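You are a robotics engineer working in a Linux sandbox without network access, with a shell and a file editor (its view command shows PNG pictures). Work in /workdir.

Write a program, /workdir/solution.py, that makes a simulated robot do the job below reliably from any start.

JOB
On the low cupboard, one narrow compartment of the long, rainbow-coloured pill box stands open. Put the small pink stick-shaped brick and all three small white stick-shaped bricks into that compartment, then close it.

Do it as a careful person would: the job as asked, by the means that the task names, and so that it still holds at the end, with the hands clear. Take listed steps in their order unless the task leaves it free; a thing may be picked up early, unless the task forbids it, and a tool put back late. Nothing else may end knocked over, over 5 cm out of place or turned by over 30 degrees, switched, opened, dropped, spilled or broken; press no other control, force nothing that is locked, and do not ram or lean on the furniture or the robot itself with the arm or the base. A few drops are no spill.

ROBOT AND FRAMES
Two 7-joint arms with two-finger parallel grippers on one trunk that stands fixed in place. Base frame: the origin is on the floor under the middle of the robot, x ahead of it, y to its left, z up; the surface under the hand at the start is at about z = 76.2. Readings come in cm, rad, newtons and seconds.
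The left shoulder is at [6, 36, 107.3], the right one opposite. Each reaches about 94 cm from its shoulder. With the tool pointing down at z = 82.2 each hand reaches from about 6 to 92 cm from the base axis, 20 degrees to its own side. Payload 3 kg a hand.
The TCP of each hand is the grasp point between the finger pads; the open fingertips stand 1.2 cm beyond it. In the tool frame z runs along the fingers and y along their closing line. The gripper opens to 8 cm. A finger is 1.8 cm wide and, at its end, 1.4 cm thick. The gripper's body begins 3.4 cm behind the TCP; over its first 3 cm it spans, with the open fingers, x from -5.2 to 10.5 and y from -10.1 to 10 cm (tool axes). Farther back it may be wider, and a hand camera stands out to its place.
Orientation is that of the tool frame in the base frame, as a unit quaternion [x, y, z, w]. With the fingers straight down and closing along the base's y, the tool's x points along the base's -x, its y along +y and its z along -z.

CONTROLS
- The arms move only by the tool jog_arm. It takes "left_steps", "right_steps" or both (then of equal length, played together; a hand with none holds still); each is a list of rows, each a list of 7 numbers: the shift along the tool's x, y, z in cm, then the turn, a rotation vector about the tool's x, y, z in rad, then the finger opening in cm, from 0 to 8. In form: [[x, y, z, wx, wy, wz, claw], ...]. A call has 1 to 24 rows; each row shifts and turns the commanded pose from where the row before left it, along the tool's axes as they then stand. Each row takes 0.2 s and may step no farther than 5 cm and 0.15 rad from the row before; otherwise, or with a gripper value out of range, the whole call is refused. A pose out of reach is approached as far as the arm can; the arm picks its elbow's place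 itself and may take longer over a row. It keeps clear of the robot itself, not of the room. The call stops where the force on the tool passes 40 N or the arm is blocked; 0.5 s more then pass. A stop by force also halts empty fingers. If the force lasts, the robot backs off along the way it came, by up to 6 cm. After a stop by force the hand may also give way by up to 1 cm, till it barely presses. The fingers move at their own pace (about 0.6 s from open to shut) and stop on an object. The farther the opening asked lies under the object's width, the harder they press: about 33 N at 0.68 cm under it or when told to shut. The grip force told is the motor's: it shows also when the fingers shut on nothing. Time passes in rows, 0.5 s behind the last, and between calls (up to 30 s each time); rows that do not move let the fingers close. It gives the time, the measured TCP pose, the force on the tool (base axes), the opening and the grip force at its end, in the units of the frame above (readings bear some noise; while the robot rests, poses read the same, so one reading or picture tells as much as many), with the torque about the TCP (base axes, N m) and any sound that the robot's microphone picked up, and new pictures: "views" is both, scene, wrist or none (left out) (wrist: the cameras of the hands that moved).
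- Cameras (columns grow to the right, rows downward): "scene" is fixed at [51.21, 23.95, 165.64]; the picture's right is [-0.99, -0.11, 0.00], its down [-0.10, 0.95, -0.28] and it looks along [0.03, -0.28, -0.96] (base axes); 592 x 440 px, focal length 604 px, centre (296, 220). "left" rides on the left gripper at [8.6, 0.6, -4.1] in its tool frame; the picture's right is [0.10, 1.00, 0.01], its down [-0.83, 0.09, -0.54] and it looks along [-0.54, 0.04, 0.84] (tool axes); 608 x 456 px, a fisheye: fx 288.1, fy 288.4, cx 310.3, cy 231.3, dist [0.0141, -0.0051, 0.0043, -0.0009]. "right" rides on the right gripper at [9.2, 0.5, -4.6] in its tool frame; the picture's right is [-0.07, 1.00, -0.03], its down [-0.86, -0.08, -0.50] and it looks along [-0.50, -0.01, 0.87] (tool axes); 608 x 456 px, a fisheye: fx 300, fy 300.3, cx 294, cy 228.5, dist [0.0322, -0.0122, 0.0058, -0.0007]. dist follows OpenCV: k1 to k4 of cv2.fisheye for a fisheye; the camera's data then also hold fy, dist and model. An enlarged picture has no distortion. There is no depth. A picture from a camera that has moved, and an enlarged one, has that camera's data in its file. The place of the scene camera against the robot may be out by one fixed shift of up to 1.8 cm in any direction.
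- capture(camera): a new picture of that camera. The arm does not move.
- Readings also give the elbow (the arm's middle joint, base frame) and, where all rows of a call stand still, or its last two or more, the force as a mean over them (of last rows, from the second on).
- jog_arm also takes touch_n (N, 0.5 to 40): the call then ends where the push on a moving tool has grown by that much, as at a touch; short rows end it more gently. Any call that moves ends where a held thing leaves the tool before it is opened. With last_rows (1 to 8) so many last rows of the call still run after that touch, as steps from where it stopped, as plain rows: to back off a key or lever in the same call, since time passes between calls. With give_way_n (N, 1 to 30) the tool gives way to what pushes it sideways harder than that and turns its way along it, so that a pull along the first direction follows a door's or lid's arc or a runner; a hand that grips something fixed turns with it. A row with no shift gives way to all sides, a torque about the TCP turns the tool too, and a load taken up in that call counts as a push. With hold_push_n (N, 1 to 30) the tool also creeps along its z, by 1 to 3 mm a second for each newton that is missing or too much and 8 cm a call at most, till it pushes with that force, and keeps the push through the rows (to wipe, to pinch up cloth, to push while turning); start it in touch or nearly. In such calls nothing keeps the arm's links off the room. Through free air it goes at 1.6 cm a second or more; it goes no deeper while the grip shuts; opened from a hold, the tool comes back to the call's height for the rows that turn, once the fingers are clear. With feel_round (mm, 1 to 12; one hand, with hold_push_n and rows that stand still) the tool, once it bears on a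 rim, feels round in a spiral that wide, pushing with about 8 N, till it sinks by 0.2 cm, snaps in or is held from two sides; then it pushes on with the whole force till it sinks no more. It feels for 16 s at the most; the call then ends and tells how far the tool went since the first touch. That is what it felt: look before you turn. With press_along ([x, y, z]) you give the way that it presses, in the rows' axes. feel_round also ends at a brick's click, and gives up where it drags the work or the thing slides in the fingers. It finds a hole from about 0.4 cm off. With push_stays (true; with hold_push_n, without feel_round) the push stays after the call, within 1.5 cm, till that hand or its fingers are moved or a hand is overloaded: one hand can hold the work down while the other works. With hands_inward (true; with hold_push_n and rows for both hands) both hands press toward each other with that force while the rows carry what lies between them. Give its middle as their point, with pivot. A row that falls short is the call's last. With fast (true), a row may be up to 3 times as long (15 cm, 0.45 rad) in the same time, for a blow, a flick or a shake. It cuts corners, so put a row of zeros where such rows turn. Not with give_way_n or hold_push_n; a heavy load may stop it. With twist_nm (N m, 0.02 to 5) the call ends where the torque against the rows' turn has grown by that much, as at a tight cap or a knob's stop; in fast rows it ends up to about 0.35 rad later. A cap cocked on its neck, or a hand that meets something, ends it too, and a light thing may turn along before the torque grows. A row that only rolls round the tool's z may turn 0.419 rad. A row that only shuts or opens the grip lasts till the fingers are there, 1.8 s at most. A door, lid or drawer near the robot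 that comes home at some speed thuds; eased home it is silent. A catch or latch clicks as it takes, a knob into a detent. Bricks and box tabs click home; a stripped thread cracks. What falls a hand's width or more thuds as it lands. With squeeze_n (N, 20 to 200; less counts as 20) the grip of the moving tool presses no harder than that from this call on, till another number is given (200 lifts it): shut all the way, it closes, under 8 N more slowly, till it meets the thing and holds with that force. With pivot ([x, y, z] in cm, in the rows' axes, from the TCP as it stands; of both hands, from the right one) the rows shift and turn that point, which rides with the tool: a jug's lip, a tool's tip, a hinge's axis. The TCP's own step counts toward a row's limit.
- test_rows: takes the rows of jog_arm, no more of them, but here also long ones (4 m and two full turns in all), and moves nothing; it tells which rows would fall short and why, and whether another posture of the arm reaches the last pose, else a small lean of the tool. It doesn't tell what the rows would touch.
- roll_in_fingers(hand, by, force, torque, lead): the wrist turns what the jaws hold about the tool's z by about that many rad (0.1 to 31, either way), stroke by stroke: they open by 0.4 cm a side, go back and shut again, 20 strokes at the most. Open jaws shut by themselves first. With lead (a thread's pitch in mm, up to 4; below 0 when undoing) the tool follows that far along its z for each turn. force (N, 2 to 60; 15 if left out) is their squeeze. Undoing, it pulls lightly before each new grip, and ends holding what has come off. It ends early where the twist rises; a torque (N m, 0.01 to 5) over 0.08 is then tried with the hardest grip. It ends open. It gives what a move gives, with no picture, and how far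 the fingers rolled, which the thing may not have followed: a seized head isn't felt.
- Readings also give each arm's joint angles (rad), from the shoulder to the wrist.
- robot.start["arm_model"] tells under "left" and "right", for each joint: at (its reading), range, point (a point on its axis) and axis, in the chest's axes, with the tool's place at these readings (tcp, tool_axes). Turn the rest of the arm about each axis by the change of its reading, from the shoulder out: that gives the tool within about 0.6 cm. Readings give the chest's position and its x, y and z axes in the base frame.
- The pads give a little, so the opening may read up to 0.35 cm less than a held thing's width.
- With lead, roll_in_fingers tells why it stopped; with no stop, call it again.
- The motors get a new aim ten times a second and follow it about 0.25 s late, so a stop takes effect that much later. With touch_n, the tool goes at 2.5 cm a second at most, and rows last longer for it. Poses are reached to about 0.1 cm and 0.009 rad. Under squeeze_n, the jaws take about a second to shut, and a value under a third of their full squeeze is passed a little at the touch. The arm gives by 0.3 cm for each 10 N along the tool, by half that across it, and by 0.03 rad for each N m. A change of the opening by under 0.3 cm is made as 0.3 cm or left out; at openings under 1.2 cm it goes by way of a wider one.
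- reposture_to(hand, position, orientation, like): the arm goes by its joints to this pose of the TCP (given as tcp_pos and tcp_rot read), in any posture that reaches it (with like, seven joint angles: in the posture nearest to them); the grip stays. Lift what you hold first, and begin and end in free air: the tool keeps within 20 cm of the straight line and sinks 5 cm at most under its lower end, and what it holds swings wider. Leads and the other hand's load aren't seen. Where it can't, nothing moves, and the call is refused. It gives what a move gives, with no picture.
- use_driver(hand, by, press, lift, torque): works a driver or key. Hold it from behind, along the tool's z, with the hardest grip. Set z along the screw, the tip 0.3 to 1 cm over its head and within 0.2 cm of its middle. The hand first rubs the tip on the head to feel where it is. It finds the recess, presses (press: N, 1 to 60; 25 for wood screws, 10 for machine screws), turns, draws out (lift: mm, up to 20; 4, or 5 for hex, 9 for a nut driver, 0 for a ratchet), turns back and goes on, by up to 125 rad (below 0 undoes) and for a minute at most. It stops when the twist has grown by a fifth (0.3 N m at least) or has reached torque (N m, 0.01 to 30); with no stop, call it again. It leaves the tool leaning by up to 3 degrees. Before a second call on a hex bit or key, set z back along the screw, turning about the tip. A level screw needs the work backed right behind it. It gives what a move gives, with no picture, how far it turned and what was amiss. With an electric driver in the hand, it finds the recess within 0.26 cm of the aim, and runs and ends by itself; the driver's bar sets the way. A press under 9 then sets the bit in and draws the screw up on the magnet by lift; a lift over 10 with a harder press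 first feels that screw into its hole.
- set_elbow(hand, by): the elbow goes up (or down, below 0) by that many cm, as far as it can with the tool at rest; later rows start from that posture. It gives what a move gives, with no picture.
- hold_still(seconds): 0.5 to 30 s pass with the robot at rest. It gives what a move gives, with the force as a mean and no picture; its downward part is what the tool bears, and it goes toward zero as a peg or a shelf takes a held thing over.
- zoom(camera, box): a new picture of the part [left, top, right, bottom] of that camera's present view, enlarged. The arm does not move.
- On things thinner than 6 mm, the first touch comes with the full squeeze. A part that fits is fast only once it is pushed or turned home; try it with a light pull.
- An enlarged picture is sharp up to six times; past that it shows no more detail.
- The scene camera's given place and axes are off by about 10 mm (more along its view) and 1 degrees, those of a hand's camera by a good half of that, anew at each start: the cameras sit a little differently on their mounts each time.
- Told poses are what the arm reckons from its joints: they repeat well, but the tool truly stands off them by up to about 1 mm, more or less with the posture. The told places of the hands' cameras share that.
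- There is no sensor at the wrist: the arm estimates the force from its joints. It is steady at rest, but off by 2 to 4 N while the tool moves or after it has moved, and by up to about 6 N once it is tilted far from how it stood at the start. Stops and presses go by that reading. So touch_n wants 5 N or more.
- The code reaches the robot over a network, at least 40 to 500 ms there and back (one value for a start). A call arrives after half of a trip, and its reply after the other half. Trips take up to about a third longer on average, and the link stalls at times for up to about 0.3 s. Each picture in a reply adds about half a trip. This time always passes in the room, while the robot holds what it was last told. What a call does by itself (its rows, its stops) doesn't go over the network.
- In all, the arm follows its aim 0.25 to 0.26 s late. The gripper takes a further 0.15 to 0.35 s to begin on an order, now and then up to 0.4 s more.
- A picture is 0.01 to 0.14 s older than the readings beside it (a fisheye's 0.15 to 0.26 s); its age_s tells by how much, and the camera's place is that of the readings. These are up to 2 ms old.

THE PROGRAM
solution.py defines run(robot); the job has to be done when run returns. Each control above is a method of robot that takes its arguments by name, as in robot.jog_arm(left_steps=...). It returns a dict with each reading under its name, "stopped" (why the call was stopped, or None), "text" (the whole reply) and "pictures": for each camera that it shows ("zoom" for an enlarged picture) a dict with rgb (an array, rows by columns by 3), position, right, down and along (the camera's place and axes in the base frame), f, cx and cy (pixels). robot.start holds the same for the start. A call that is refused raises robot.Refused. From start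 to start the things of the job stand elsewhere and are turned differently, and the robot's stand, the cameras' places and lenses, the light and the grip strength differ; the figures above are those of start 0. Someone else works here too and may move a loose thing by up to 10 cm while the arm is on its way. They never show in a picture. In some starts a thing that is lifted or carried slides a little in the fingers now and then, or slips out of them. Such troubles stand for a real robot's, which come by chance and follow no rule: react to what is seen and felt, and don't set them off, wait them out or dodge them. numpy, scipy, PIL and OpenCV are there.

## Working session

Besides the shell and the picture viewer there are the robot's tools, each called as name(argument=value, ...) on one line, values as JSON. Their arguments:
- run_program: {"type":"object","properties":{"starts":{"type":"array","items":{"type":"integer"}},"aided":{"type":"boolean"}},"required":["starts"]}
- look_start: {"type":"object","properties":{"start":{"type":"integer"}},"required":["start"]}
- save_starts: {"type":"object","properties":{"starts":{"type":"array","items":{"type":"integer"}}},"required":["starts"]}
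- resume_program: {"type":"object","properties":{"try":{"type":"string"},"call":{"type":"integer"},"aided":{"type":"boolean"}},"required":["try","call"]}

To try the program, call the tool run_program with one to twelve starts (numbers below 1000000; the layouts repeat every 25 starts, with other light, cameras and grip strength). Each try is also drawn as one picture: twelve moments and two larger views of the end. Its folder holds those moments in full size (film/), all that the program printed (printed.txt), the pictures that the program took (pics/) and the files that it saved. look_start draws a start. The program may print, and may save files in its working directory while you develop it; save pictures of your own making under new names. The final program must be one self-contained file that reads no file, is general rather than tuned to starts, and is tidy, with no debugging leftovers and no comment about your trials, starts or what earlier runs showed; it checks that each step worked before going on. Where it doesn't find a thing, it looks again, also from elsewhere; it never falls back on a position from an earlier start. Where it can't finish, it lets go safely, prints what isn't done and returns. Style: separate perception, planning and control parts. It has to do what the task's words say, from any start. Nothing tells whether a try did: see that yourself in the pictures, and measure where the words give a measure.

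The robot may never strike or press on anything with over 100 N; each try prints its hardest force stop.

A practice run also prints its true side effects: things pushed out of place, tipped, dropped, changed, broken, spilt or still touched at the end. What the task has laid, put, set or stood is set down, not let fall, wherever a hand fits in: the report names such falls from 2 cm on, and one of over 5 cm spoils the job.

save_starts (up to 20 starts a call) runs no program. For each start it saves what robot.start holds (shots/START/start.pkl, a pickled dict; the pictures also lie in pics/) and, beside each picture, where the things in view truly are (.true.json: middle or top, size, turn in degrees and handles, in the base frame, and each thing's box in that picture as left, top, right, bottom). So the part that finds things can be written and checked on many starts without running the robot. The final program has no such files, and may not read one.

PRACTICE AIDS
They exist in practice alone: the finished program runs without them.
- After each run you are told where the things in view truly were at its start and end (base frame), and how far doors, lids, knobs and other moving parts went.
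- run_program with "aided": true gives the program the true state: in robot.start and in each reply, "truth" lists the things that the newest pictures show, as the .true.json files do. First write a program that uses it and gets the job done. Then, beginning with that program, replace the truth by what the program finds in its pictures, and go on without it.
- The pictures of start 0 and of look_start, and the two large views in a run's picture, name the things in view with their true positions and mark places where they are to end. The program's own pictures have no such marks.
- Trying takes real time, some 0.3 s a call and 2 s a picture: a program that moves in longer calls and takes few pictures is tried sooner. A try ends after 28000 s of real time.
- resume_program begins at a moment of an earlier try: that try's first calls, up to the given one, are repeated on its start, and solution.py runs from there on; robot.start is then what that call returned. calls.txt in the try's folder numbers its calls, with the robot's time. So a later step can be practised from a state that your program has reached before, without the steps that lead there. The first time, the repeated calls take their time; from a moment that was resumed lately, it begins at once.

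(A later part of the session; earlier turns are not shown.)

```bash
cd /workdir; cat src/22_plan.py src/30_arms.py
```

```text
# ======================================================================================
# Planning: paths, grips, and where to let go
# ======================================================================================

def path_length(steps):
    """How far the outer parts of the hand travel in steps of (x, y, z, yaw, lean)."""
    return np.linalg.norm(steps * [1, 1, 1, 12, 16], axis=-1)


def spaced(waypoints, count):
    """Evenly spaced poses along waypoints, the first one left out."""
    along = np.concatenate([[0], np.cumsum(path_length(np.diff(waypoints, axis=0)) + 1e-9)])
    wanted = np.linspace(0, along[-1], count + 1)[1:]
    return np.stack([np.interp(wanted, along, column) for column in np.transpose(waypoints)], axis=1)


def tip_depth(lean):
    """How far the lowest point of the rounded fingertips lies under the TCP."""
    return ((FINGERTIP - TIP_ROUNDING) * np.cos(lean)
            + (FINGER_HALF_WIDTH - TIP_ROUNDING) * abs(np.sin(lean)) + TIP_ROUNDING)


def pinch_pose(point, yaw, lean):
    """The pose whose fingertips reach down to a point with the lowest part of their pads."""
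    pad = tool_axes(yaw, lean) @ [-0.55 * np.clip(lean / 0.4, -1, 1), 0, FINGERTIP - 0.2]
    return Pose(at_height(point - pad, point[2] + tip_depth(lean)), yaw, lean)


def carried(pose, old, new):
    """A pose that was planned for a thing's old frame, shifted and turned along to its new one."""
    turn = wrap(new.yaw - old.yaw, np.pi)
    position = new.origin + turned(turn) @ (pose.position - old.origin)
    return Pose(at_height(position, pose.position[2]), pose.yaw + turn, pose.lean)


def windings(yaw, period=np.pi):
    """The equivalents of a heading that a wrist may be able to turn to."""
    return np.arange(wrap(yaw - period / 2 + 1.6, period) + period / 2 - 1.6, 2 * np.pi + 1.6, period)


@dataclass(frozen=True)
class Grip:
    hand: str
    pose: Pose              # with the fingertips down on what the brick lies on
    gap: float
    skew: float             # of the brick against the pads; a small one is pressed straight
    direct: bool            # whether the brick can go into the box without another grip
    brick: Brick


class Planner:
    """Chooses poses and paths; it reads the scene and the arms' state and moves nothing."""

    LEANS = np.radians([0, 8, -8, 16, -16, 24, -24, 32, 40, 48])
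    SKEWS = np.radians([0, 10, -10, 20, -20, 30, -30, 50, -50, 60, -60, 70, -70, 80, -80, 90])
    SELF_RIGHTING = np.radians(35)
    HOVER = 3.7             # height of the fingertips while they look at a brick or carry it
    LEAST_CLEARANCE, GOOD_CLEARANCE = 0.6, 2.0

    def __init__(self, arms, scene):
        self.arms, self.scene = arms, scene

    def clearance(self, hand, joints, gap, at_work=False, with_other=False):
        centres, radii = self.arms.models[hand].shape(joints, gap)
        lifts = np.linspace(0, self.HOVER, 3) if at_work else [0]
        least = np.min([self.scene.clearance(centres + lift * UP, radii, at_work) for lift in lifts], axis=0)
        if with_other:
            other = other_hand(hand)
            others, sizes = self.arms.models[other].shape(self.arms.joints(other)[None], FULL_GAP)
            mine, theirs = radii > 2, sizes > 2
            for centre, size in zip(others[0, theirs], sizes[theirs]):
                gaps = np.linalg.norm(centres[:, mine] - centre, axis=2) - radii[mine] - size - 4
                least = np.minimum(least, gaps.min(axis=1))
        return least

    def _ahead(self, hand):
        """A pose in the middle of a hand's range, from which the wrist winds either way."""
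        return np.array([48, 20 if hand == "left" else -20, self.scene.height + JAR_HEIGHT + 4.5, np.pi, 0])

    def effort(self, hand, poses, gap, at_work=True):
        """What it costs a hand to take up each of some poses; infinite where it cannot."""
        goals = np.array([pose.values for pose in poses])
        start = self.arms.aim[hand].values
        ahead = np.tile(self._ahead(hand), (len(goals), 1))
        shares = np.linspace(0, 1, 7)[1:, None]
        paths = np.concatenate([start + (ahead - start)[:, None] * shares,
                                ahead[:, None] + (goals - ahead)[:, None] * shares,
                                goals[:, None], goals[:, None]], axis=1)
        postures, spare = self.arms.models[hand].follow(self.arms.joints(hand), paths)
        clearance, spare = np.zeros(len(goals)), spare[:, -1]
        if (spare > 0).any():
            clearance[spare > 0] = self.clearance(hand, postures[spare > 0, -1], gap, at_work)
        cost = (2.0 * np.maximum(self.GOOD_CLEARANCE - clearance, 0) ** 2
                + 30.0 * np.maximum(0.3 - spare, 0) ** 2 + 0.01 * path_length(goals - start))
        return np.where(clearance > self.LEAST_CLEARANCE, cost, np.inf)

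    def route(self, hand, goal, gap, keep_low=False):
        """Waypoints from the hand's pose to the goal that keep the arm clear, or None."""
        start, end = self.arms.aim[hand].values, goal.values
        fallback = (self.LEAST_CLEARANCE - 0.3, None)
        for routes in self._routes(hand, start, end, keep_low):
            routes = sorted(routes, key=lambda way: path_length(np.diff(way, axis=0)).sum())
            for first in range(0, len(routes), 60):
                batch = routes[first:first + 60]
                count = int(path_length(np.diff(batch[-1], axis=0)).sum() / 1.3) + 3
                paths = np.array([[start, *spaced(way, count)] for way in batch])
                postures, spare = self.arms.models[hand].follow(self.arms.joints(hand), paths)
                for index in np.flatnonzero((spare > min(spare[0, 0], 0) - 0.03).all(axis=1)):
                    clearance = self.clearance(hand, postures[index], gap, with_other=True)
                    from_ends = np.minimum(path_length(paths[index] - start) / 8 + clearance[0],
                                           path_length(paths[index] - end) / 8 + clearance[-1])
                    needed = np.minimum(from_ends - 0.15, 1.6)
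                    way = [Pose.of(values) for values in batch[index][1:]]
                    if (clearance >= needed).all():
                        return way
                    fallback = max(fallback, (clearance[clearance < needed].min(), way), key=lambda f: f[0])
        return fallback[1]

    def _routes(self, hand, start, end, keep_low):
        """Groups of waypoint lists to try, the most wanted group first."""
        def at(values, height):
            return np.array([*values[:2], height, *values[3:]])

        def over(height, vias=((),)):
            return [np.array([start, at(start, height), *(at(v, height) for v in via), at(end, height), end])
                    for via in vias]

        def detours():
            span = np.arange(-18, 19, 4.5)
            for offset in lattice(span, span, [0], [0], [0]):
                middle = (start + end) / 2 + offset
                if not keep_low or self.scene.edge_distance(middle[:3]) > 2:
                    yield (middle,)
                    yield np.concatenate([middle[:3], start[3:]]), np.concatenate([middle[:3], end[3:]])

        low = max(start[2], end[2])
        over_lid, over_jar = (max(low, self.scene.height + rise) for rise in (10.0, JAR_HEIGHT + 4.5))
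        if keep_low:
            yield over(low)
            yield over(low, detours())
        else:
            yield [np.array([start, end])] if path_length(end - start) < 8 else over(over_lid)
            yield [np.array([start, end])]
        for height in (over_lid, over_jar):
            yield over(height)
            yield over(height, detours())
        yield over(over_jar, [(self._ahead(hand),)])

    def _drop_poses(self, lean, across=0.0):
        point = self.scene.opening.to_base([across, 0, LID_TOP])
        return [pinch_pose(point, yaw, lean) for yaw in windings(self.scene.box.yaw + np.pi / 2)]

    def _drop_effort(self, hand, poses):
        behind_lid = [np.sin(pose.yaw - self.scene.box.yaw) > 0 for pose in poses]
        both = self.effort(hand, poses + [self.before_box(pose) for pose in poses], RELEASE_GAP)
        return both.reshape(2, -1).max(axis=0) + 1.5 * np.array(behind_lid)

    def before_box(self, drop):
        """Where the hand stops to look, over the front of the compartment."""
        return drop.moved(turned(self.scene.box.yaw) @ [0, -2.0, self.HOVER - LID_TOP])

    def drops(self, hand, lean, across):
        """Poses that hold a brick over the compartment, the best first."""
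        poses = self._drop_poses(lean, across)
        return ranked(poses, self._drop_effort(hand, poses))

    def _drop_costs(self, hand):
        """For each lean, the least cost of bringing a brick that is held so over the compartment."""
        poses = [pose for lean in self.LEANS for pose in self._drop_poses(lean)]
        return self._drop_effort(hand, poses).reshape(len(self.LEANS), -1).min(axis=1)

    def _finger_room(self, poses, gap, brick):
        """How close open fingers come to the things that lie beside a brick."""
        finger = np.concatenate([lattice([-0.88, 0, 0.88], [0, 0.7, 1.45], [FINGERTIP, 0.3, -0.6]),
                                 lattice([-1, 1], [0.6, 2.1], [-1.5]), lattice([-1.1, 1.1], [0.6, 2.7], [-2.5])])
        fingers = np.concatenate([(finger + [0, gap / 2, 0]) * [1, side, 1] for side in (-1, 1)])
        return self.scene.low_distance(np.array([pose.to_base(fingers) for pose in poses]), brick).min(axis=1)

    def _pinches(self, brick, skew):
        """Poses for taking a brick at a skew, each with the opening and the cost that its room gives."""
        cos, sin = np.cos(skew), abs(np.sin(skew))
        width = min((BRICK_WIDTH + 2.0 * sin) / max(cos, 0.1), BRICK_LENGTH * sin + BRICK_WIDTH * cos)
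        centred = [pinch_pose(brick.frame.origin, yaw, lean)
                   for lean in self.LEANS for yaw in windings(brick.frame.yaw - skew)]
        offsets = (0.0,) if abs(skew) < self.SELF_RIGHTING else (0.0, -0.5 * sin ** 4, 0.5 * sin ** 4)
        choices = []
        for offset, play in itertools.product(offsets, (0.9, 0.6)):
            poses = [pose.moved(offset * heading(pose.yaw)) for pose in centred]
            room = self._finger_room(poses, width + play, brick)
            costs = 7.0 * np.maximum(0.8 - room, 0) ** 2 + 20 * (room < 0.1) + 2 * abs(offset) + 2 * (0.9 - play)
            choices.append([(pose, width + play, cost) for pose, cost in zip(poses, costs)])
        return [min(choice, key=lambda option: option[2]) for choice in zip(*choices)]

    def grips(self, bricks, failed):
        """Ways to take one of some bricks, the best first; those like a failed one come late."""
        drop_costs = {hand: dict(zip(self.LEANS, self._drop_costs(hand))) for hand in HANDS}
        grips, costs = [], []
        for skew, brick in itertools.product(self.SKEWS, bricks):
            straightens = abs(skew) < self.SELF_RIGHTING
            skew_cost = 4 * abs(skew) if straightens else 2 + 6 * (np.pi / 2 - abs(skew))
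            if min(costs, default=np.inf) < skew_cost + 5.0 * (not straightens):
                continue
            poses, gaps, room_costs = zip(*self._pinches(brick, skew))
            for hand in HANDS:
                relayed = 5.0 + min(*drop_costs[hand].values(), 4.0)
                for pose, gap, cost in zip(poses, gaps, self.effort(hand, poses, max(gaps)) + room_costs):
                    onward = drop_costs[hand][pose.lean] + 3 * abs(pose.lean) if straightens else np.inf
                    failures = sum(np.linalg.norm(pose.position - old.position) < 1.5
                                   and abs(wrap(pose.yaw - old.yaw, np.pi)) < 0.3 for old in failed)
                    grips.append(Grip(hand, pose, gap, skew, onward < relayed, brick))
                    costs.append(cost + skew_cost + min(onward, relayed) + 3 * abs(pose.lean)
                                 + 1.0 * (hand != self.arms.busy) + 5.0 * failures)
        return ranked(grips, costs)

    def relays(self, grip):
        """Poses to set a held brick down at so that it can be taken afresh, the best first."""
        scene = self.scene
        spots = scene.top.to_base(lattice(np.arange(-16, 17, 2.5), np.arange(-40, 41, 2.5), [0]))
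        room = np.minimum(scene.low_distance(spots), scene.edge_distance(spots))
        awkward = (0.03 * np.linalg.norm(spots - grip.pose.position, axis=1)
                   + 0.02 * np.linalg.norm(spots - scene.box.origin, axis=1) + np.maximum(5.5 - room, 0)
                   + 0.3 * np.maximum(14 - scene.tall_distance(spots), 0))
        chosen = [index for index in np.argsort(awkward) if room[index] > 3.5][:100]
        layings = [(index, yaw) for index in chosen for yaw in windings(0.0, np.pi / 6)]
        retake = np.full(len(layings), np.inf)
        for hand in HANDS:
            drop_costs = self._drop_costs(hand) + 6 * np.abs(self.LEANS)
            lean = self.LEANS[drop_costs.argmin()]
            for turn in {grip.skew, grip.skew - np.pi * np.sign(grip.skew)}:
                poses = [pinch_pose(spots[index], yaw + turn, lean) for index, yaw in layings]
                cost = self.effort(hand, poses, 2.0) + drop_costs.min() + 1.0 * (hand != grip.hand)
                retake = np.minimum(retake, cost)
        poses = [pinch_pose(spots[index], yaw, grip.pose.lean) for index, yaw in layings]
        return ranked(poses, self.effort(grip.hand, poses, grip.gap) + retake + awkward[[i for i, _ in layings]])

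    def lid_strokes(self, hand):
        """Lists of poses that swing the lid down with shut fingers, the best first."""
        strokes = [self.lid_stroke(yaw, lean) for lean in self.LEANS[:8]
                   for yaw in windings(self.scene.box.yaw + np.pi / 2)]
        without_lid = Planner(self.arms, replace(self.scene, lid_angle=0.0))
        efforts = without_lid.effort(hand, [pose for stroke in strokes for pose in stroke], 0.0)
        costs = efforts.reshape(len(strokes), -1).max(axis=1) + [4 * abs(s[0].lean) for s in strokes]
        return list(zip(ranked(strokes, costs), np.sort(costs)))

    def lid_stroke(self, yaw, lean):
        """The fingers' front edge follows the lid round its hinge, so that it hardly rubs on it."""
        opening, axes = self.scene.opening, tool_axes(yaw, lean)
        facing = -np.sign(np.sin(yaw - opening.yaw))
        edge = axes @ [facing * FINGER_HALF_WIDTH, 0, FINGERTIP]
        upright = np.pi / 2 + facing * lean
        overlap = 1.1
        stroke = []
        for angle in np.linspace(self.scene.lid_angle, np.radians(14), 14):
            along = lid_axes(angle)
            point = HINGE + LID_LENGTH * along[1] + 0.17 * along[2] - overlap * lid_axes(min(angle, upright))[1]
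            stroke.append(Pose(opening.to_base(point) - edge, yaw, lean))
        lowest = opening.to_base([0, 0, LID_TOP])[2] + tip_depth(lean) + 0.6
        stroke = [pose.moved(UP * max(lowest - pose.position[2], 0)) for pose in stroke]
        behind = stroke[0].moved(turned(opening.yaw) @ [0, 1.0, 0])
        return [behind.moved(-3.5 * axes[:, 2]), behind, *stroke]

    def over_lid(self, pose):
        """The pose moved to where its camera has the box in view from above the open lid."""
        return pinch_pose(self.scene.opening.to_base([0, 1, 8.0]), pose.yaw, pose.lean)

    def viewpoints(self, hand, target, distance, yaws, slants=(0.5, 0.25)):
        """Poses from which a hand's camera looks at a target past its fingers, with their costs."""
        poses = []
        for yaw, slant, lean in itertools.product(yaws, slants, (0.0, 0.3)):
            eye = target + distance * (np.sin(slant) * heading(yaw) + np.cos(slant) * UP)
            poses.append(Pose(eye - tool_axes(yaw, lean) @ [8.8, 0, -4.4], yaw, lean))
        return poses, self.effort(hand, poses, FULL_GAP, at_work=False)

    def lookouts(self, hand):
        """Poses from which a hand's camera overlooks its half of the top, the best first."""
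        top, side = self.scene.top, 1 if hand == "left" else -1
        options = lattice([-2, -8, -14, -20], [22, 28, 34, 16], [36, 30], [0, 0.5, 1])
        poses = [Pose(top.to_base([x, side * y, z]), np.pi + top.yaw * (1 - square)) for x, y, z, square in options]
        costs = self.effort(hand, poses, FULL_GAP, at_work=False) + np.abs(options - options[0]) @ [0.05, 0.1, 0.1, 1]
        return ranked(poses, costs)

    def parking(self, hand):
        """Poses near the hand's own shoulder where it is out of the other's way, the best first."""
        shoulder, side = self.arms.models[hand].points[0], 1 if hand == "left" else -1
        poses = [Pose(at_height(shoulder, self.scene.height + rise) + reach * heading(turn), np.pi + turn)
                 for reach, rise in ((39, 33), (28, 45)) for turn in side * np.radians([50, 30, 10])]
        distances = np.array([np.linalg.norm((pose.position - self.scene.box.origin)[:2]) for pose in poses])
        return ranked(poses, self.effort(hand, poses, FULL_GAP, at_work=False) - 0.1 * np.minimum(distances, 55))


def ranked(options, costs):
    return [options[index] for index in np.argsort(costs) if np.isfinite(costs[index])]


def other_hand(hand):
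    return HANDS[1 - HANDS.index(hand)]


# ======================================================================================
# Control: arms and cameras
# ======================================================================================

class Setback(Exception):
    """A step did not work; the job looks again and goes on from what it then sees."""


class Arms:
    """Moves the hands through poses and keeps their latest readings."""

    ROW_SHIFT, ROW_TURN, MOST_ROWS = 4.0, 0.14, 24

    def __init__(self, robot):
        self.robot = robot
        self.readings = start = robot.start
        self.models = {hand: ArmModel(start["arm_model"][hand], np.array(start["chest position"]),
                                      start["chest axes"]) for hand in HANDS}
        self.aim = {hand: Pose(np.zeros(3), np.pi) for hand in HANDS}
        self.aim_axes, self.claw, self.busy = {}, {}, None
        for hand in HANDS:
            self._aim_at_reading(hand)
            self.claw[hand] = float(np.clip(self.gap(hand), 0, FULL_GAP))

    def joints(self, hand):
        return np.array(self.readings[f"{hand}_joint angles"])

    def gap(self, hand):
        return self.readings[f"{hand}_finger_gap"]

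    def position(self, hand):
        return np.array(self.readings[f"{hand}_tcp_pos"], float)

    def axes(self, hand):
        return Rotation.from_quat(self.readings[f"{hand}_tcp_rot"]).as_matrix()

    def to_base(self, hand, points):
        return self.position(hand) + np.asarray(points, float) @ self.axes(hand).T

    def _aim_at_reading(self, hand):
        axes, yaw = self.axes(hand), self.aim[hand].yaw
        yaw += wrap(np.arctan2(axes[0, 1], -axes[1, 1]) - yaw)
        self.aim[hand], self.aim_axes[hand] = Pose(self.position(hand), yaw, np.arcsin(axes[2, 0])), axes

    def _play(self, hand, poses, **options):
        """One call with a row for each pose. Tells whether the hand got to the last one."""
        rows, position, axes = [], self.aim[hand].position, self.aim_axes[hand]
        for pose in poses:
            rows.append([*((pose.position - position) @ axes).tolist(),
                         *rotation_vector(axes.T @ pose.axes).tolist(), self.claw[hand]])
            position, axes = pose.position, pose.axes
        self.readings = self.robot.jog_arm(**{f"{hand}_steps": rows}, **options)
        self.aim[hand], self.aim_axes[hand] = poses[-1], axes
        shift = np.linalg.norm(self.position(hand) - position)
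        turn = np.linalg.norm(rotation_vector(axes.T @ self.axes(hand)))
        stopped = bool(self.readings["stopped"])
        if turn > 0.02:
            self._aim_at_reading(hand)
        elif stopped or shift > 0.2:
            self.aim[hand] = replace(poses[-1], position=self.position(hand))
        return not stopped and shift < 0.6 and turn < 0.05

    def move(self, hand, waypoints, pace=0.5, **options):
        """Goes through the waypoints in straight lines; pace is the share of full speed."""
        poses, last = [], self.aim[hand].values
        for waypoint in waypoints:
            step = waypoint.values - last
            rows = max(np.linalg.norm(step[:3]) / self.ROW_SHIFT, np.linalg.norm(step[3:]) / self.ROW_TURN)
            rows = int(np.ceil(rows / pace - 1e-6))
            poses += [Pose.of(last + step * (row + 1) / rows) for row in range(rows)]
            last = waypoint.values
        poses = poses or [waypoints[-1]]
        for first in range(0, len(poses), self.MOST_ROWS):
            if not self._play(hand, poses[first:first + self.MOST_ROWS], **options):
                raise Setback(f"the {hand} hand stopped short: {self.readings['stopped'] or 'out of reach'}")

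    def touch_down(self, hand, depth, force=6.0):
        """Sinks slowly till the fingers touch. Gives the height of their tips there, or None."""
        rows = min(int(np.ceil(depth / 0.09)), self.MOST_ROWS)
        start = self.aim[hand]
        self._play(hand, [start.moved(-UP * depth * (row + 1) / rows) for row in range(rows)], touch_n=force)
        if not self.readings["stopped"]:
            return None
        self.aim[hand] = replace(self.aim[hand], position=at_height(start.position, self.position(hand)[2]))
        return self.position(hand)[2] - tip_depth(start.lean)

    def shift(self, hand, by, pace=0.3):
        self.move(hand, [self.aim[hand].moved(by)], pace)

    def set_claw(self, hand, opening):
        if opening != self.claw[hand]:
            self.claw[hand] = float(opening)
            self._play(hand, [self.aim[hand]], squeeze_n=SQUEEZE)
        return self.gap(hand)

    def raise_elbow(self, hand):
        """Brings the elbow back up if it has wandered to one side."""
        _, _, points, _ = self.models[hand].forward(self.joints(hand)[None])
        shoulder, elbow, wrist = points[0, [0, 3, 4]]
        aside = np.cross(UP, wrist - shoulder)
        if abs((elbow - shoulder) @ aside) > 12 * np.linalg.norm(aside):
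            self.readings = self.robot.set_elbow(hand=hand, by=20)


class Cameras:
    """Takes pictures and gives them as views, with the hand cameras' true mounting."""

    def __init__(self, robot, arms):
        self.robot, self.arms = robot, arms
        self.first = {name: View(picture) for name, picture in robot.start["pictures"].items()}
        self.corrections = {hand: np.zeros(6) for hand in HANDS}
        self.mounts = {hand: ((self.first[hand].position - arms.position(hand)) @ arms.axes(hand),
                              self.first[hand].axes @ arms.axes(hand)) for hand in HANDS}

    def _mounted(self, name, view):
        """Corrects a hand camera's view and masks the fingers in it."""
        if name in HANDS:
            view, half = remounted(view, self.corrections[name]), self.arms.gap(name) / 2
            view.usable = np.ones_like(view.usable)
            pad = lattice([-1, 1], [half - 0.1, half + 1.6], [-0.7, 1.3])
            link = [*lattice([-1.1, 1.1], [half + 0.6, half + 1.7], [-0.5]),
                    *lattice([-1.2, 1.2], [half, half + 3], [-3.4])]
            for part, side in itertools.product((pad, link), (-1, 1)):
                view.hide(self.arms.to_base(name, np.multiply(part, [1, side, 1])))
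        return view

    def outlook(self, name):
        """The camera as it stands now, to tell what a picture would cover; its pixels are stale."""
        view = copy.copy(self.first[name])
        if name in HANDS:
            position, axes = self.mounts[name]
            view.position, view.axes = self.arms.to_base(name, position), axes @ self.arms.axes(name).T
        return self._mounted(name, view)

    def wide(self, name):
        return self._mounted(name, View(self.robot.capture(camera=name)["pictures"][name]))

    def close_up(self, name, points):
        """An enlarged picture that takes in the points as far as the camera sees them."""
        outlook = self.outlook(name)
        pixels = outlook.project(points)
        pixels = pixels[np.abs(pixels).max(axis=1) < 2000]
        if not len(pixels):
            raise Setback(f"the {name} camera faces away from what it should look at")
        pixels = np.clip(pixels, 0, outlook.size)
        low, high = pixels.min(axis=0), pixels.max(axis=0)
        size = np.maximum(high - low, 70)
        low = np.clip((low + high - size) / 2, 0, outlook.size - size)
        reply = self.robot.zoom(camera=name, box=[int(value) for value in (*low, *(low + size))])
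        return self._mounted(name, View(reply["pictures"]["zoom"]))

    def calibrate(self, hand):
        """Measures a hand camera's mounting on the wide open fingers. Tells how well they fit."""
        self.corrections[hand] = np.zeros(6)
        views = [self.close_up(hand, self.arms.to_base(hand, lattice([0], [2.6 * side, 6.4 * side], [-2.0, 2.8])))
                 for side in (-1, 1)]
        edges = [self.arms.to_base(hand, pad_edges(side, FULL_GAP)) for side in (-1, 1)]
        self.corrections[hand], quality = fit_mounting(views, edges)
        return quality
```

```bash
cd /workdir; cat src/31_survey.py src/40_job.py src/90_run.py
```

```text
# ======================================================================================
# Control: keeping the scene up to date
# ======================================================================================

class Surveyor:
    """Aims the cameras from where they stand and enters what perception finds into the scene."""

    TILE = 11.5             # half the side of the patch of the top that one close-up covers

    def __init__(self, cameras):
        self.cameras = cameras
        self.scene = None
        self.first_views = None
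        self.height_felt = False

    def close_box(self, name, guess, margin):
        corners = lattice([-9.3 - margin, 9.3 + margin], [-2.5 - margin, 2.2 + margin], [LID_TOP])
        return self.cameras.close_up(name, guess.to_base(corners))

    def find_box(self, views, height):
        """The box and a close-up of it, from the camera that shows it best."""
        spotted = [(*spot_box(view, height), name) for name, view in views.items()]
        for guess, score, name in sorted(spotted, key=lambda found: 0.25 * (found[2] == "scene") - found[1]):
            if score > 0.3:
                view = self.close_box(name, guess, 2.5)
                box, quality = fit_box(view, spot_box(view, height)[0], self.height_felt)
                if quality > 0.35:
                    return box, view
        raise Setback("the pill box is not in sight")

    def overview(self, views):
        """Finds the box, its open compartment, the cupboard top and the jar from wide views."""
        box, view = self.find_box(views, self.scene.height if self.scene else NOMINAL_TOP)
        covers = [lid_cover(view, box, index) for index in range(len(LID_HUES))]
        compartment = int(np.argmin([1.0 if cover is None else cover for cover in covers]))
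        self.first_views = self.first_views or list(views.values())
        top = find_top({*views.values(), *self.first_views}, box)
        jar, clearness = find_jar(views.values(), top)
        if clearness < 0.5:
            jar, clearness = find_jar({*views.values(), *self.first_views}, top)
        self.scene = Scene(top, box, compartment, jar if clearness > 0.3 else None)

    def scan(self, names, every_camera):
        """Finds the loose bricks and the clutter, tile by tile, with the camera nearest overhead."""
        scene = self.scene
        grid = Grid(scene.top.origin - 52, scene.top.origin + 52, 0.2)
        bare, found = np.zeros(grid.xy.shape[:2], np.uint8), []
        for centre in scene.top.to_base(lattice([-10.5, 10.5], [-33.75, -11.25, 11.25, 33.75], [0])):
            tile = Frame(centre, scene.top.yaw)
            corners = tile.to_base(lattice([-1, 1], [-1, 1], [0]) * (self.TILE + 2.5))
            outlooks = {name: self.cameras.outlook(name) for name in names}
            able = [name for name in names if outlooks[name].sees(np.array([centre, *corners])).sum() > 1]
            able.sort(key=lambda name: np.linalg.norm(outlooks[name].position - centre))
            for name in able if every_camera else able[:1]:
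                view = self.cameras.close_up(name, corners)
                wood = wood_around(view, centre, self.TILE, scene.edge_distance)
                bare |= bare_wood(view, grid, centre, wood)
                view.hide(scene.box_corners())
                found += [fit_brick(view, brick, wood) for brick in spot_bricks(view, tile, self.TILE + 1, wood)
                          if scene.edge_distance(brick.frame.origin) > -1]
        scene.bricks = distinct(found)
        scene.grid, scene.room = grid, free_room(bare, grid, scene)

    def refit_brick(self, view, brick):
        """The brick as a close-up shows it, or None if it is no longer there."""
        wood = wood_around(view, brick.frame.origin, 4, self.scene.edge_distance)
        found = [fit_brick(view, other, wood) for other in spot_bricks(view, brick.frame, 2.5, wood)
                 if other.colour == brick.colour]
        return min(distinct(found), key=lambda other: np.linalg.norm(other.frame.origin - brick.frame.origin), default=None)

    def refit_box(self, hand):
        """Measures the box with a camera near it, or looks around for it. Tells how far off it was."""
        old = self.scene.box
        box, quality = fit_box(self.close_box(hand, old, 0.5), old, self.height_felt)
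        if quality < 0.5:
            views = {name: self.cameras.wide(name) for name in (*HANDS, "scene")}
            box = self.find_box(views, self.scene.height)[0]
        self.scene.box = box
        ends = [[-3, 0, 0], [3, 0, 0]]
        return np.linalg.norm(box.to_base(ends) - old.to_base(ends), axis=1).max() if quality >= 0.5 else np.inf

    def set_height(self, height):
        """Takes over the height of the cupboard top that the fingers have felt."""
        scene = self.scene

        def levelled(frame):
            return replace(frame, origin=at_height(frame.origin, height))

        scene.top, scene.box = levelled(scene.top), levelled(scene.box)
        scene.bricks = [replace(brick, frame=levelled(brick.frame)) for brick in scene.bricks]
        if scene.jar is not None:
            scene.jar = at_height(scene.jar, height)
        self.height_felt = True


# ======================================================================================
# Control: the job
# ======================================================================================

class Job:
    """Carries the job out step by step; after a setback it looks again and goes on."""

    MOST_ROUNDS = 7
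    SLOTS = (-0.55, 0.55)   # places across the compartment; the bricks go in two layers

    def __init__(self, robot):
        self.arms = Arms(robot)
        self.cameras = Cameras(robot, self.arms)
        self.surveyor = Surveyor(self.cameras)
        self.stowed = []
        self.grip = None
        self.failed = []    # poses at which a grip has failed
        self.shut = False

    @property
    def scene(self):
        return self.surveyor.scene

    @property
    def planner(self):
        return Planner(self.arms, self.scene)

    def missing(self):
        """The colours of the bricks that are neither in the compartment nor in sight."""
        known = self.stowed + [brick.colour for brick in self.scene.bricks]
        return [colour for colour, count in WANTED.items() for _ in range(count - known.count(colour))]

    def carry_out(self):
        self.get_bearings()
        for _ in range(self.MOST_ROUNDS):
            try:
                self.survey()
                if not self.scene.bricks:
                    if not self.missing():
                        self.shut_lid()
                    break
                for _ in range(3 * len(self.scene.bricks)):
                    if self.scene.bricks:
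                        self.stow()
            except Setback as setback:
                print(f"Looking again, because {setback}.")
                self.back_off()
        self.make_way(None)

    # ---- Getting about

    def go(self, hand, goals, keep_low=False):
        """Takes a hand to the first of some poses that a clear path leads to. Gives its index."""
        for index, goal in enumerate(goals[:6]):
            way = self.planner.route(hand, goal, self.arms.gap(hand), keep_low)
            if way:
                self.arms.move(hand, way, pace=0.5 if keep_low else 0.7)
                return index
        raise Setback(f"there is no clear path for the {hand} hand")

    def make_way(self, hand):
        """Parks every hand but this one."""
        for other in HANDS:
            if other != hand and self.arms.busy in (None, other):
                self.go(other, self.planner.parking(other))
        self.arms.busy = hand

    def rise(self, hand):
        """Lifts the fingertips straight up to the height at which they travel."""
        aim = self.arms.aim[hand]
        self.arms.shift(hand, UP * max(self.scene.height + Planner.HOVER + tip_depth(aim.lean) - aim.position[2], 0))

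    def settle(self, hand, pose, doubt):
        """Lowers the fingers onto what should be under a pose. Tells how much higher they touch."""
        self.arms.move(hand, [replace(pose, position=at_height(pose.position, self.arms.aim[hand].position[2])),
                              pose.moved(UP * doubt)], pace=0.2, touch_n=12)
        height = self.arms.touch_down(hand, doubt + 1.0)
        if height is None:
            raise Setback("the fingers found nothing under them")
        return height + tip_depth(pose.lean) - pose.position[2]

    def back_off(self):
        """After a setback: sets down what is held and gets the fingers clear of the things."""
        if self.arms.busy:
            self.rise(self.arms.busy)
        if self.holding():
            self.set_down()

    # ---- Looking

    def get_bearings(self):
        """Calibrates the hand cameras and finds the cupboard, from farther back if need be."""
        poor = HANDS
        for look in (self.cameras.outlook, self.cameras.wide, self.cameras.wide):
            poor = [hand for hand in poor if self.cameras.calibrate(hand) < 0.7]
            with contextlib.suppress(Setback):
                self.surveyor.overview({name: look(name) for name in CAMERAS})
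            for hand in HANDS:
                self.arms.shift(hand, [-4, 0, 7], pace=0.7)
            if self.scene and not poor:
                return
        if not self.scene:
            raise Setback("the pill box is not in sight")

    def survey(self):
        """Looks over the whole top, and from other places as long as a brick is missing."""
        first = self.arms.busy or HANDS[int(self.scene.top.origin[1] < 0)]
        self.arms.busy = None
        for hand in (first, other_hand(first)):
            self.go(hand, self.planner.lookouts(hand))
            self.arms.set_claw(hand, FULL_GAP)
            self.arms.raise_elbow(hand)
        self.surveyor.overview({hand: self.cameras.wide(hand) for hand in HANDS})
        self.surveyor.scan(HANDS, False)
        if self.missing():
            self.surveyor.scan(HANDS, True)

    # ---- Bricks

    def stow(self):
        """Takes the handiest brick to the compartment, or to a free spot if it needs another grip."""
        self.take()
        brick = self.grip.brick
        if self.grip.direct:
            self.put_in()
            self.stowed.append(brick.colour)
        else:
            self.scene.bricks.append(replace(brick, frame=self.set_down()))

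    def hover(self, bricks):
        """Brings a hand over one of some bricks, in the best grip that it can get to."""
        no_path = []
        for grip in self.planner.grips(bricks, self.failed):
            if len(no_path) > 15:
                break
            if any(hand == grip.hand and path_length(values - grip.pose.values) < 4 for hand, values in no_path):
                continue
            self.make_way(grip.hand)
            way = self.planner.route(grip.hand, grip.pose.moved(UP * Planner.HOVER), grip.gap)
            if way:
                self.arms.set_claw(grip.hand, grip.gap)
                self.arms.move(grip.hand, way, pace=0.7)
                return grip
            no_path.append((grip.hand, grip.pose.values))
        raise Setback("no hand can get at a brick")

    def aim(self):
        """Hovers over a brick till a close-up shows it in place. Gives the grip and that close-up."""
        bricks = self.scene.bricks
        for _ in range(3):
            grip = self.hover(bricks)
            brick = grip.brick
            view = self.cameras.close_up(grip.hand, brick.frame.origin + lattice([-3.5, 3.5], [-3.5, 3.5], [0]))
            seen = self.surveyor.refit_brick(view, brick)
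            if not seen:
                self.failed.append(grip.pose)
                break
            self.scene.bricks.remove(brick)
            pose = carried(grip.pose, brick.frame, seen.frame)
            if path_length(pose.values - grip.pose.values) < 1.2:
                return replace(grip, pose=pose, brick=seen), view
            bricks = [seen]
            self.scene.bricks.append(seen)
        raise Setback(f"a {brick.colour} brick is no longer where it was")

    def take(self):
        """Feels for the top beside a brick, grips the brick just above it and lifts it."""
        arms, surveyor = self.arms, self.surveyor
        grip, view = self.aim()
        hand, pose, brick = grip.hand, grip.pose, grip.brick
        self.failed.append(pose)
        higher = self.settle(hand, pose, 0.9 if surveyor.height_felt else 1.6)
        if surveyor.height_felt and higher > 0.2:
            raise Setback(f"a finger came down on something beside a {brick.colour} brick")
        if abs(higher) > 0.05:
            level = surveyor.refit_brick(view, replace(brick, frame=brick.frame.moved(UP * higher))) or brick
            pose = carried(pose, brick.frame, level.frame)
        arms.move(hand, [arms.aim[hand].moved(UP * 0.15), pose.moved(UP * (higher + 0.15))], pace=0.1)
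        straight = arms.set_claw(hand, 0.0) < BRICK_WIDTH + 0.15
        self.grip = replace(grip, skew=0.0 if straight else grip.skew, direct=grip.direct and straight)
        if not self.holding():
            raise Setback(f"the fingers missed a {brick.colour} brick")
        self.failed.pop()
        surveyor.set_height(self.scene.height + higher)
        self.rise(hand)

    def holding(self):
        """Whether the fingers are still on the brick."""
        if self.grip and self.arms.gap(self.grip.hand) < 0.25:
            self.grip = None
        return self.grip is not None

    def check_hold(self):
        if not self.holding():
            raise Setback("a brick has slipped out of the fingers")

    def let_go(self, gap):
        self.check_hold()
        hand, self.grip = self.grip.hand, None
        self.arms.set_claw(hand, gap)
        self.rise(hand)

    def set_down(self):
        """Sets the held brick down on a free spot. Gives its frame there."""
        grip = self.grip
        poses = self.planner.relays(grip)
        pose = poses[self.go(grip.hand, [pose.moved(UP * Planner.HOVER) for pose in poses], keep_low=True)]
        self.settle(grip.hand, pose, 0.9)
        self.arms.shift(grip.hand, UP * 0.15)
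        self.let_go(grip.gap)
        return Frame(at_height(pose.position, self.scene.height), pose.yaw + grip.skew)

    def put_in(self):
        """Carries the held brick to the compartment, lowers it as far as the fingers fit and lets go."""
        hand, lean, across = self.grip.hand, self.grip.pose.lean, self.SLOTS[len(self.stowed) % 2]
        for _ in range(4):
            box, drops = self.scene.box, self.planner.drops(hand, lean, across)
            drop = drops[self.go(hand, [self.planner.before_box(pose) for pose in drops], keep_low=True)]
            self.check_hold()
            if self.surveyor.refit_box(hand) < 1.0:
                break
        else:
            raise Setback("the pill box is never seen twice in the same place")
        if abs(self.settle(hand, carried(drop, box, self.scene.box), 0.6)) > 0.35:
            raise Setback("the brick does not go down into the compartment")
        self.arms.shift(hand, UP * 0.12)
        self.let_go(RELEASE_GAP)
        self.arms.move(hand, [self.planner.before_box(drop)], pace=0.3)

    # ---- The lid

    def shut_lid(self):
        """Swings the lid down with shut fingers, presses it home, and checks it by touch and sight."""
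        arms = self.arms
        options = [(cost, hand, stroke[0]) for hand in HANDS for stroke, cost in self.planner.lid_strokes(hand)]
        if not options:
            raise Setback("no hand can get behind the lid")
        _, hand, start = min(options, key=lambda option: option[0])
        self.make_way(hand)
        arms.set_claw(hand, 0.0)
        self.go(hand, [self.planner.over_lid(start)])
        if self.surveyor.refit_box(hand) > 1.0:
            raise Setback("the pill box has moved")
        stroke = self.planner.lid_stroke(start.yaw, start.lean)
        arms.move(hand, stroke[:1])
        arms.move(hand, stroke[1:2], pace=0.2, touch_n=8)
        arms.move(hand, stroke[2:], pace=0.2, touch_n=20)
        self.scene.lid_angle = 0.0
        arms.shift(hand, UP * 1.5)
        higher = self.settle(hand, pinch_pose(self.scene.opening.to_base([0, -1.2, LID_TOP]), start.yaw, start.lean), 0.9)
        arms.touch_down(hand, 0.6, force=10)
        arms.shift(hand, UP * 4)
        view = self.surveyor.close_box(hand, self.scene.box, 0.5)
        if abs(higher) > 0.3 or (lid_cover(view, self.scene.box, self.scene.compartment) or 0) < 0.5:
            raise Setback("the lid is not shut")
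        self.shut = True


def run(robot):
    Job(robot).carry_out()
```

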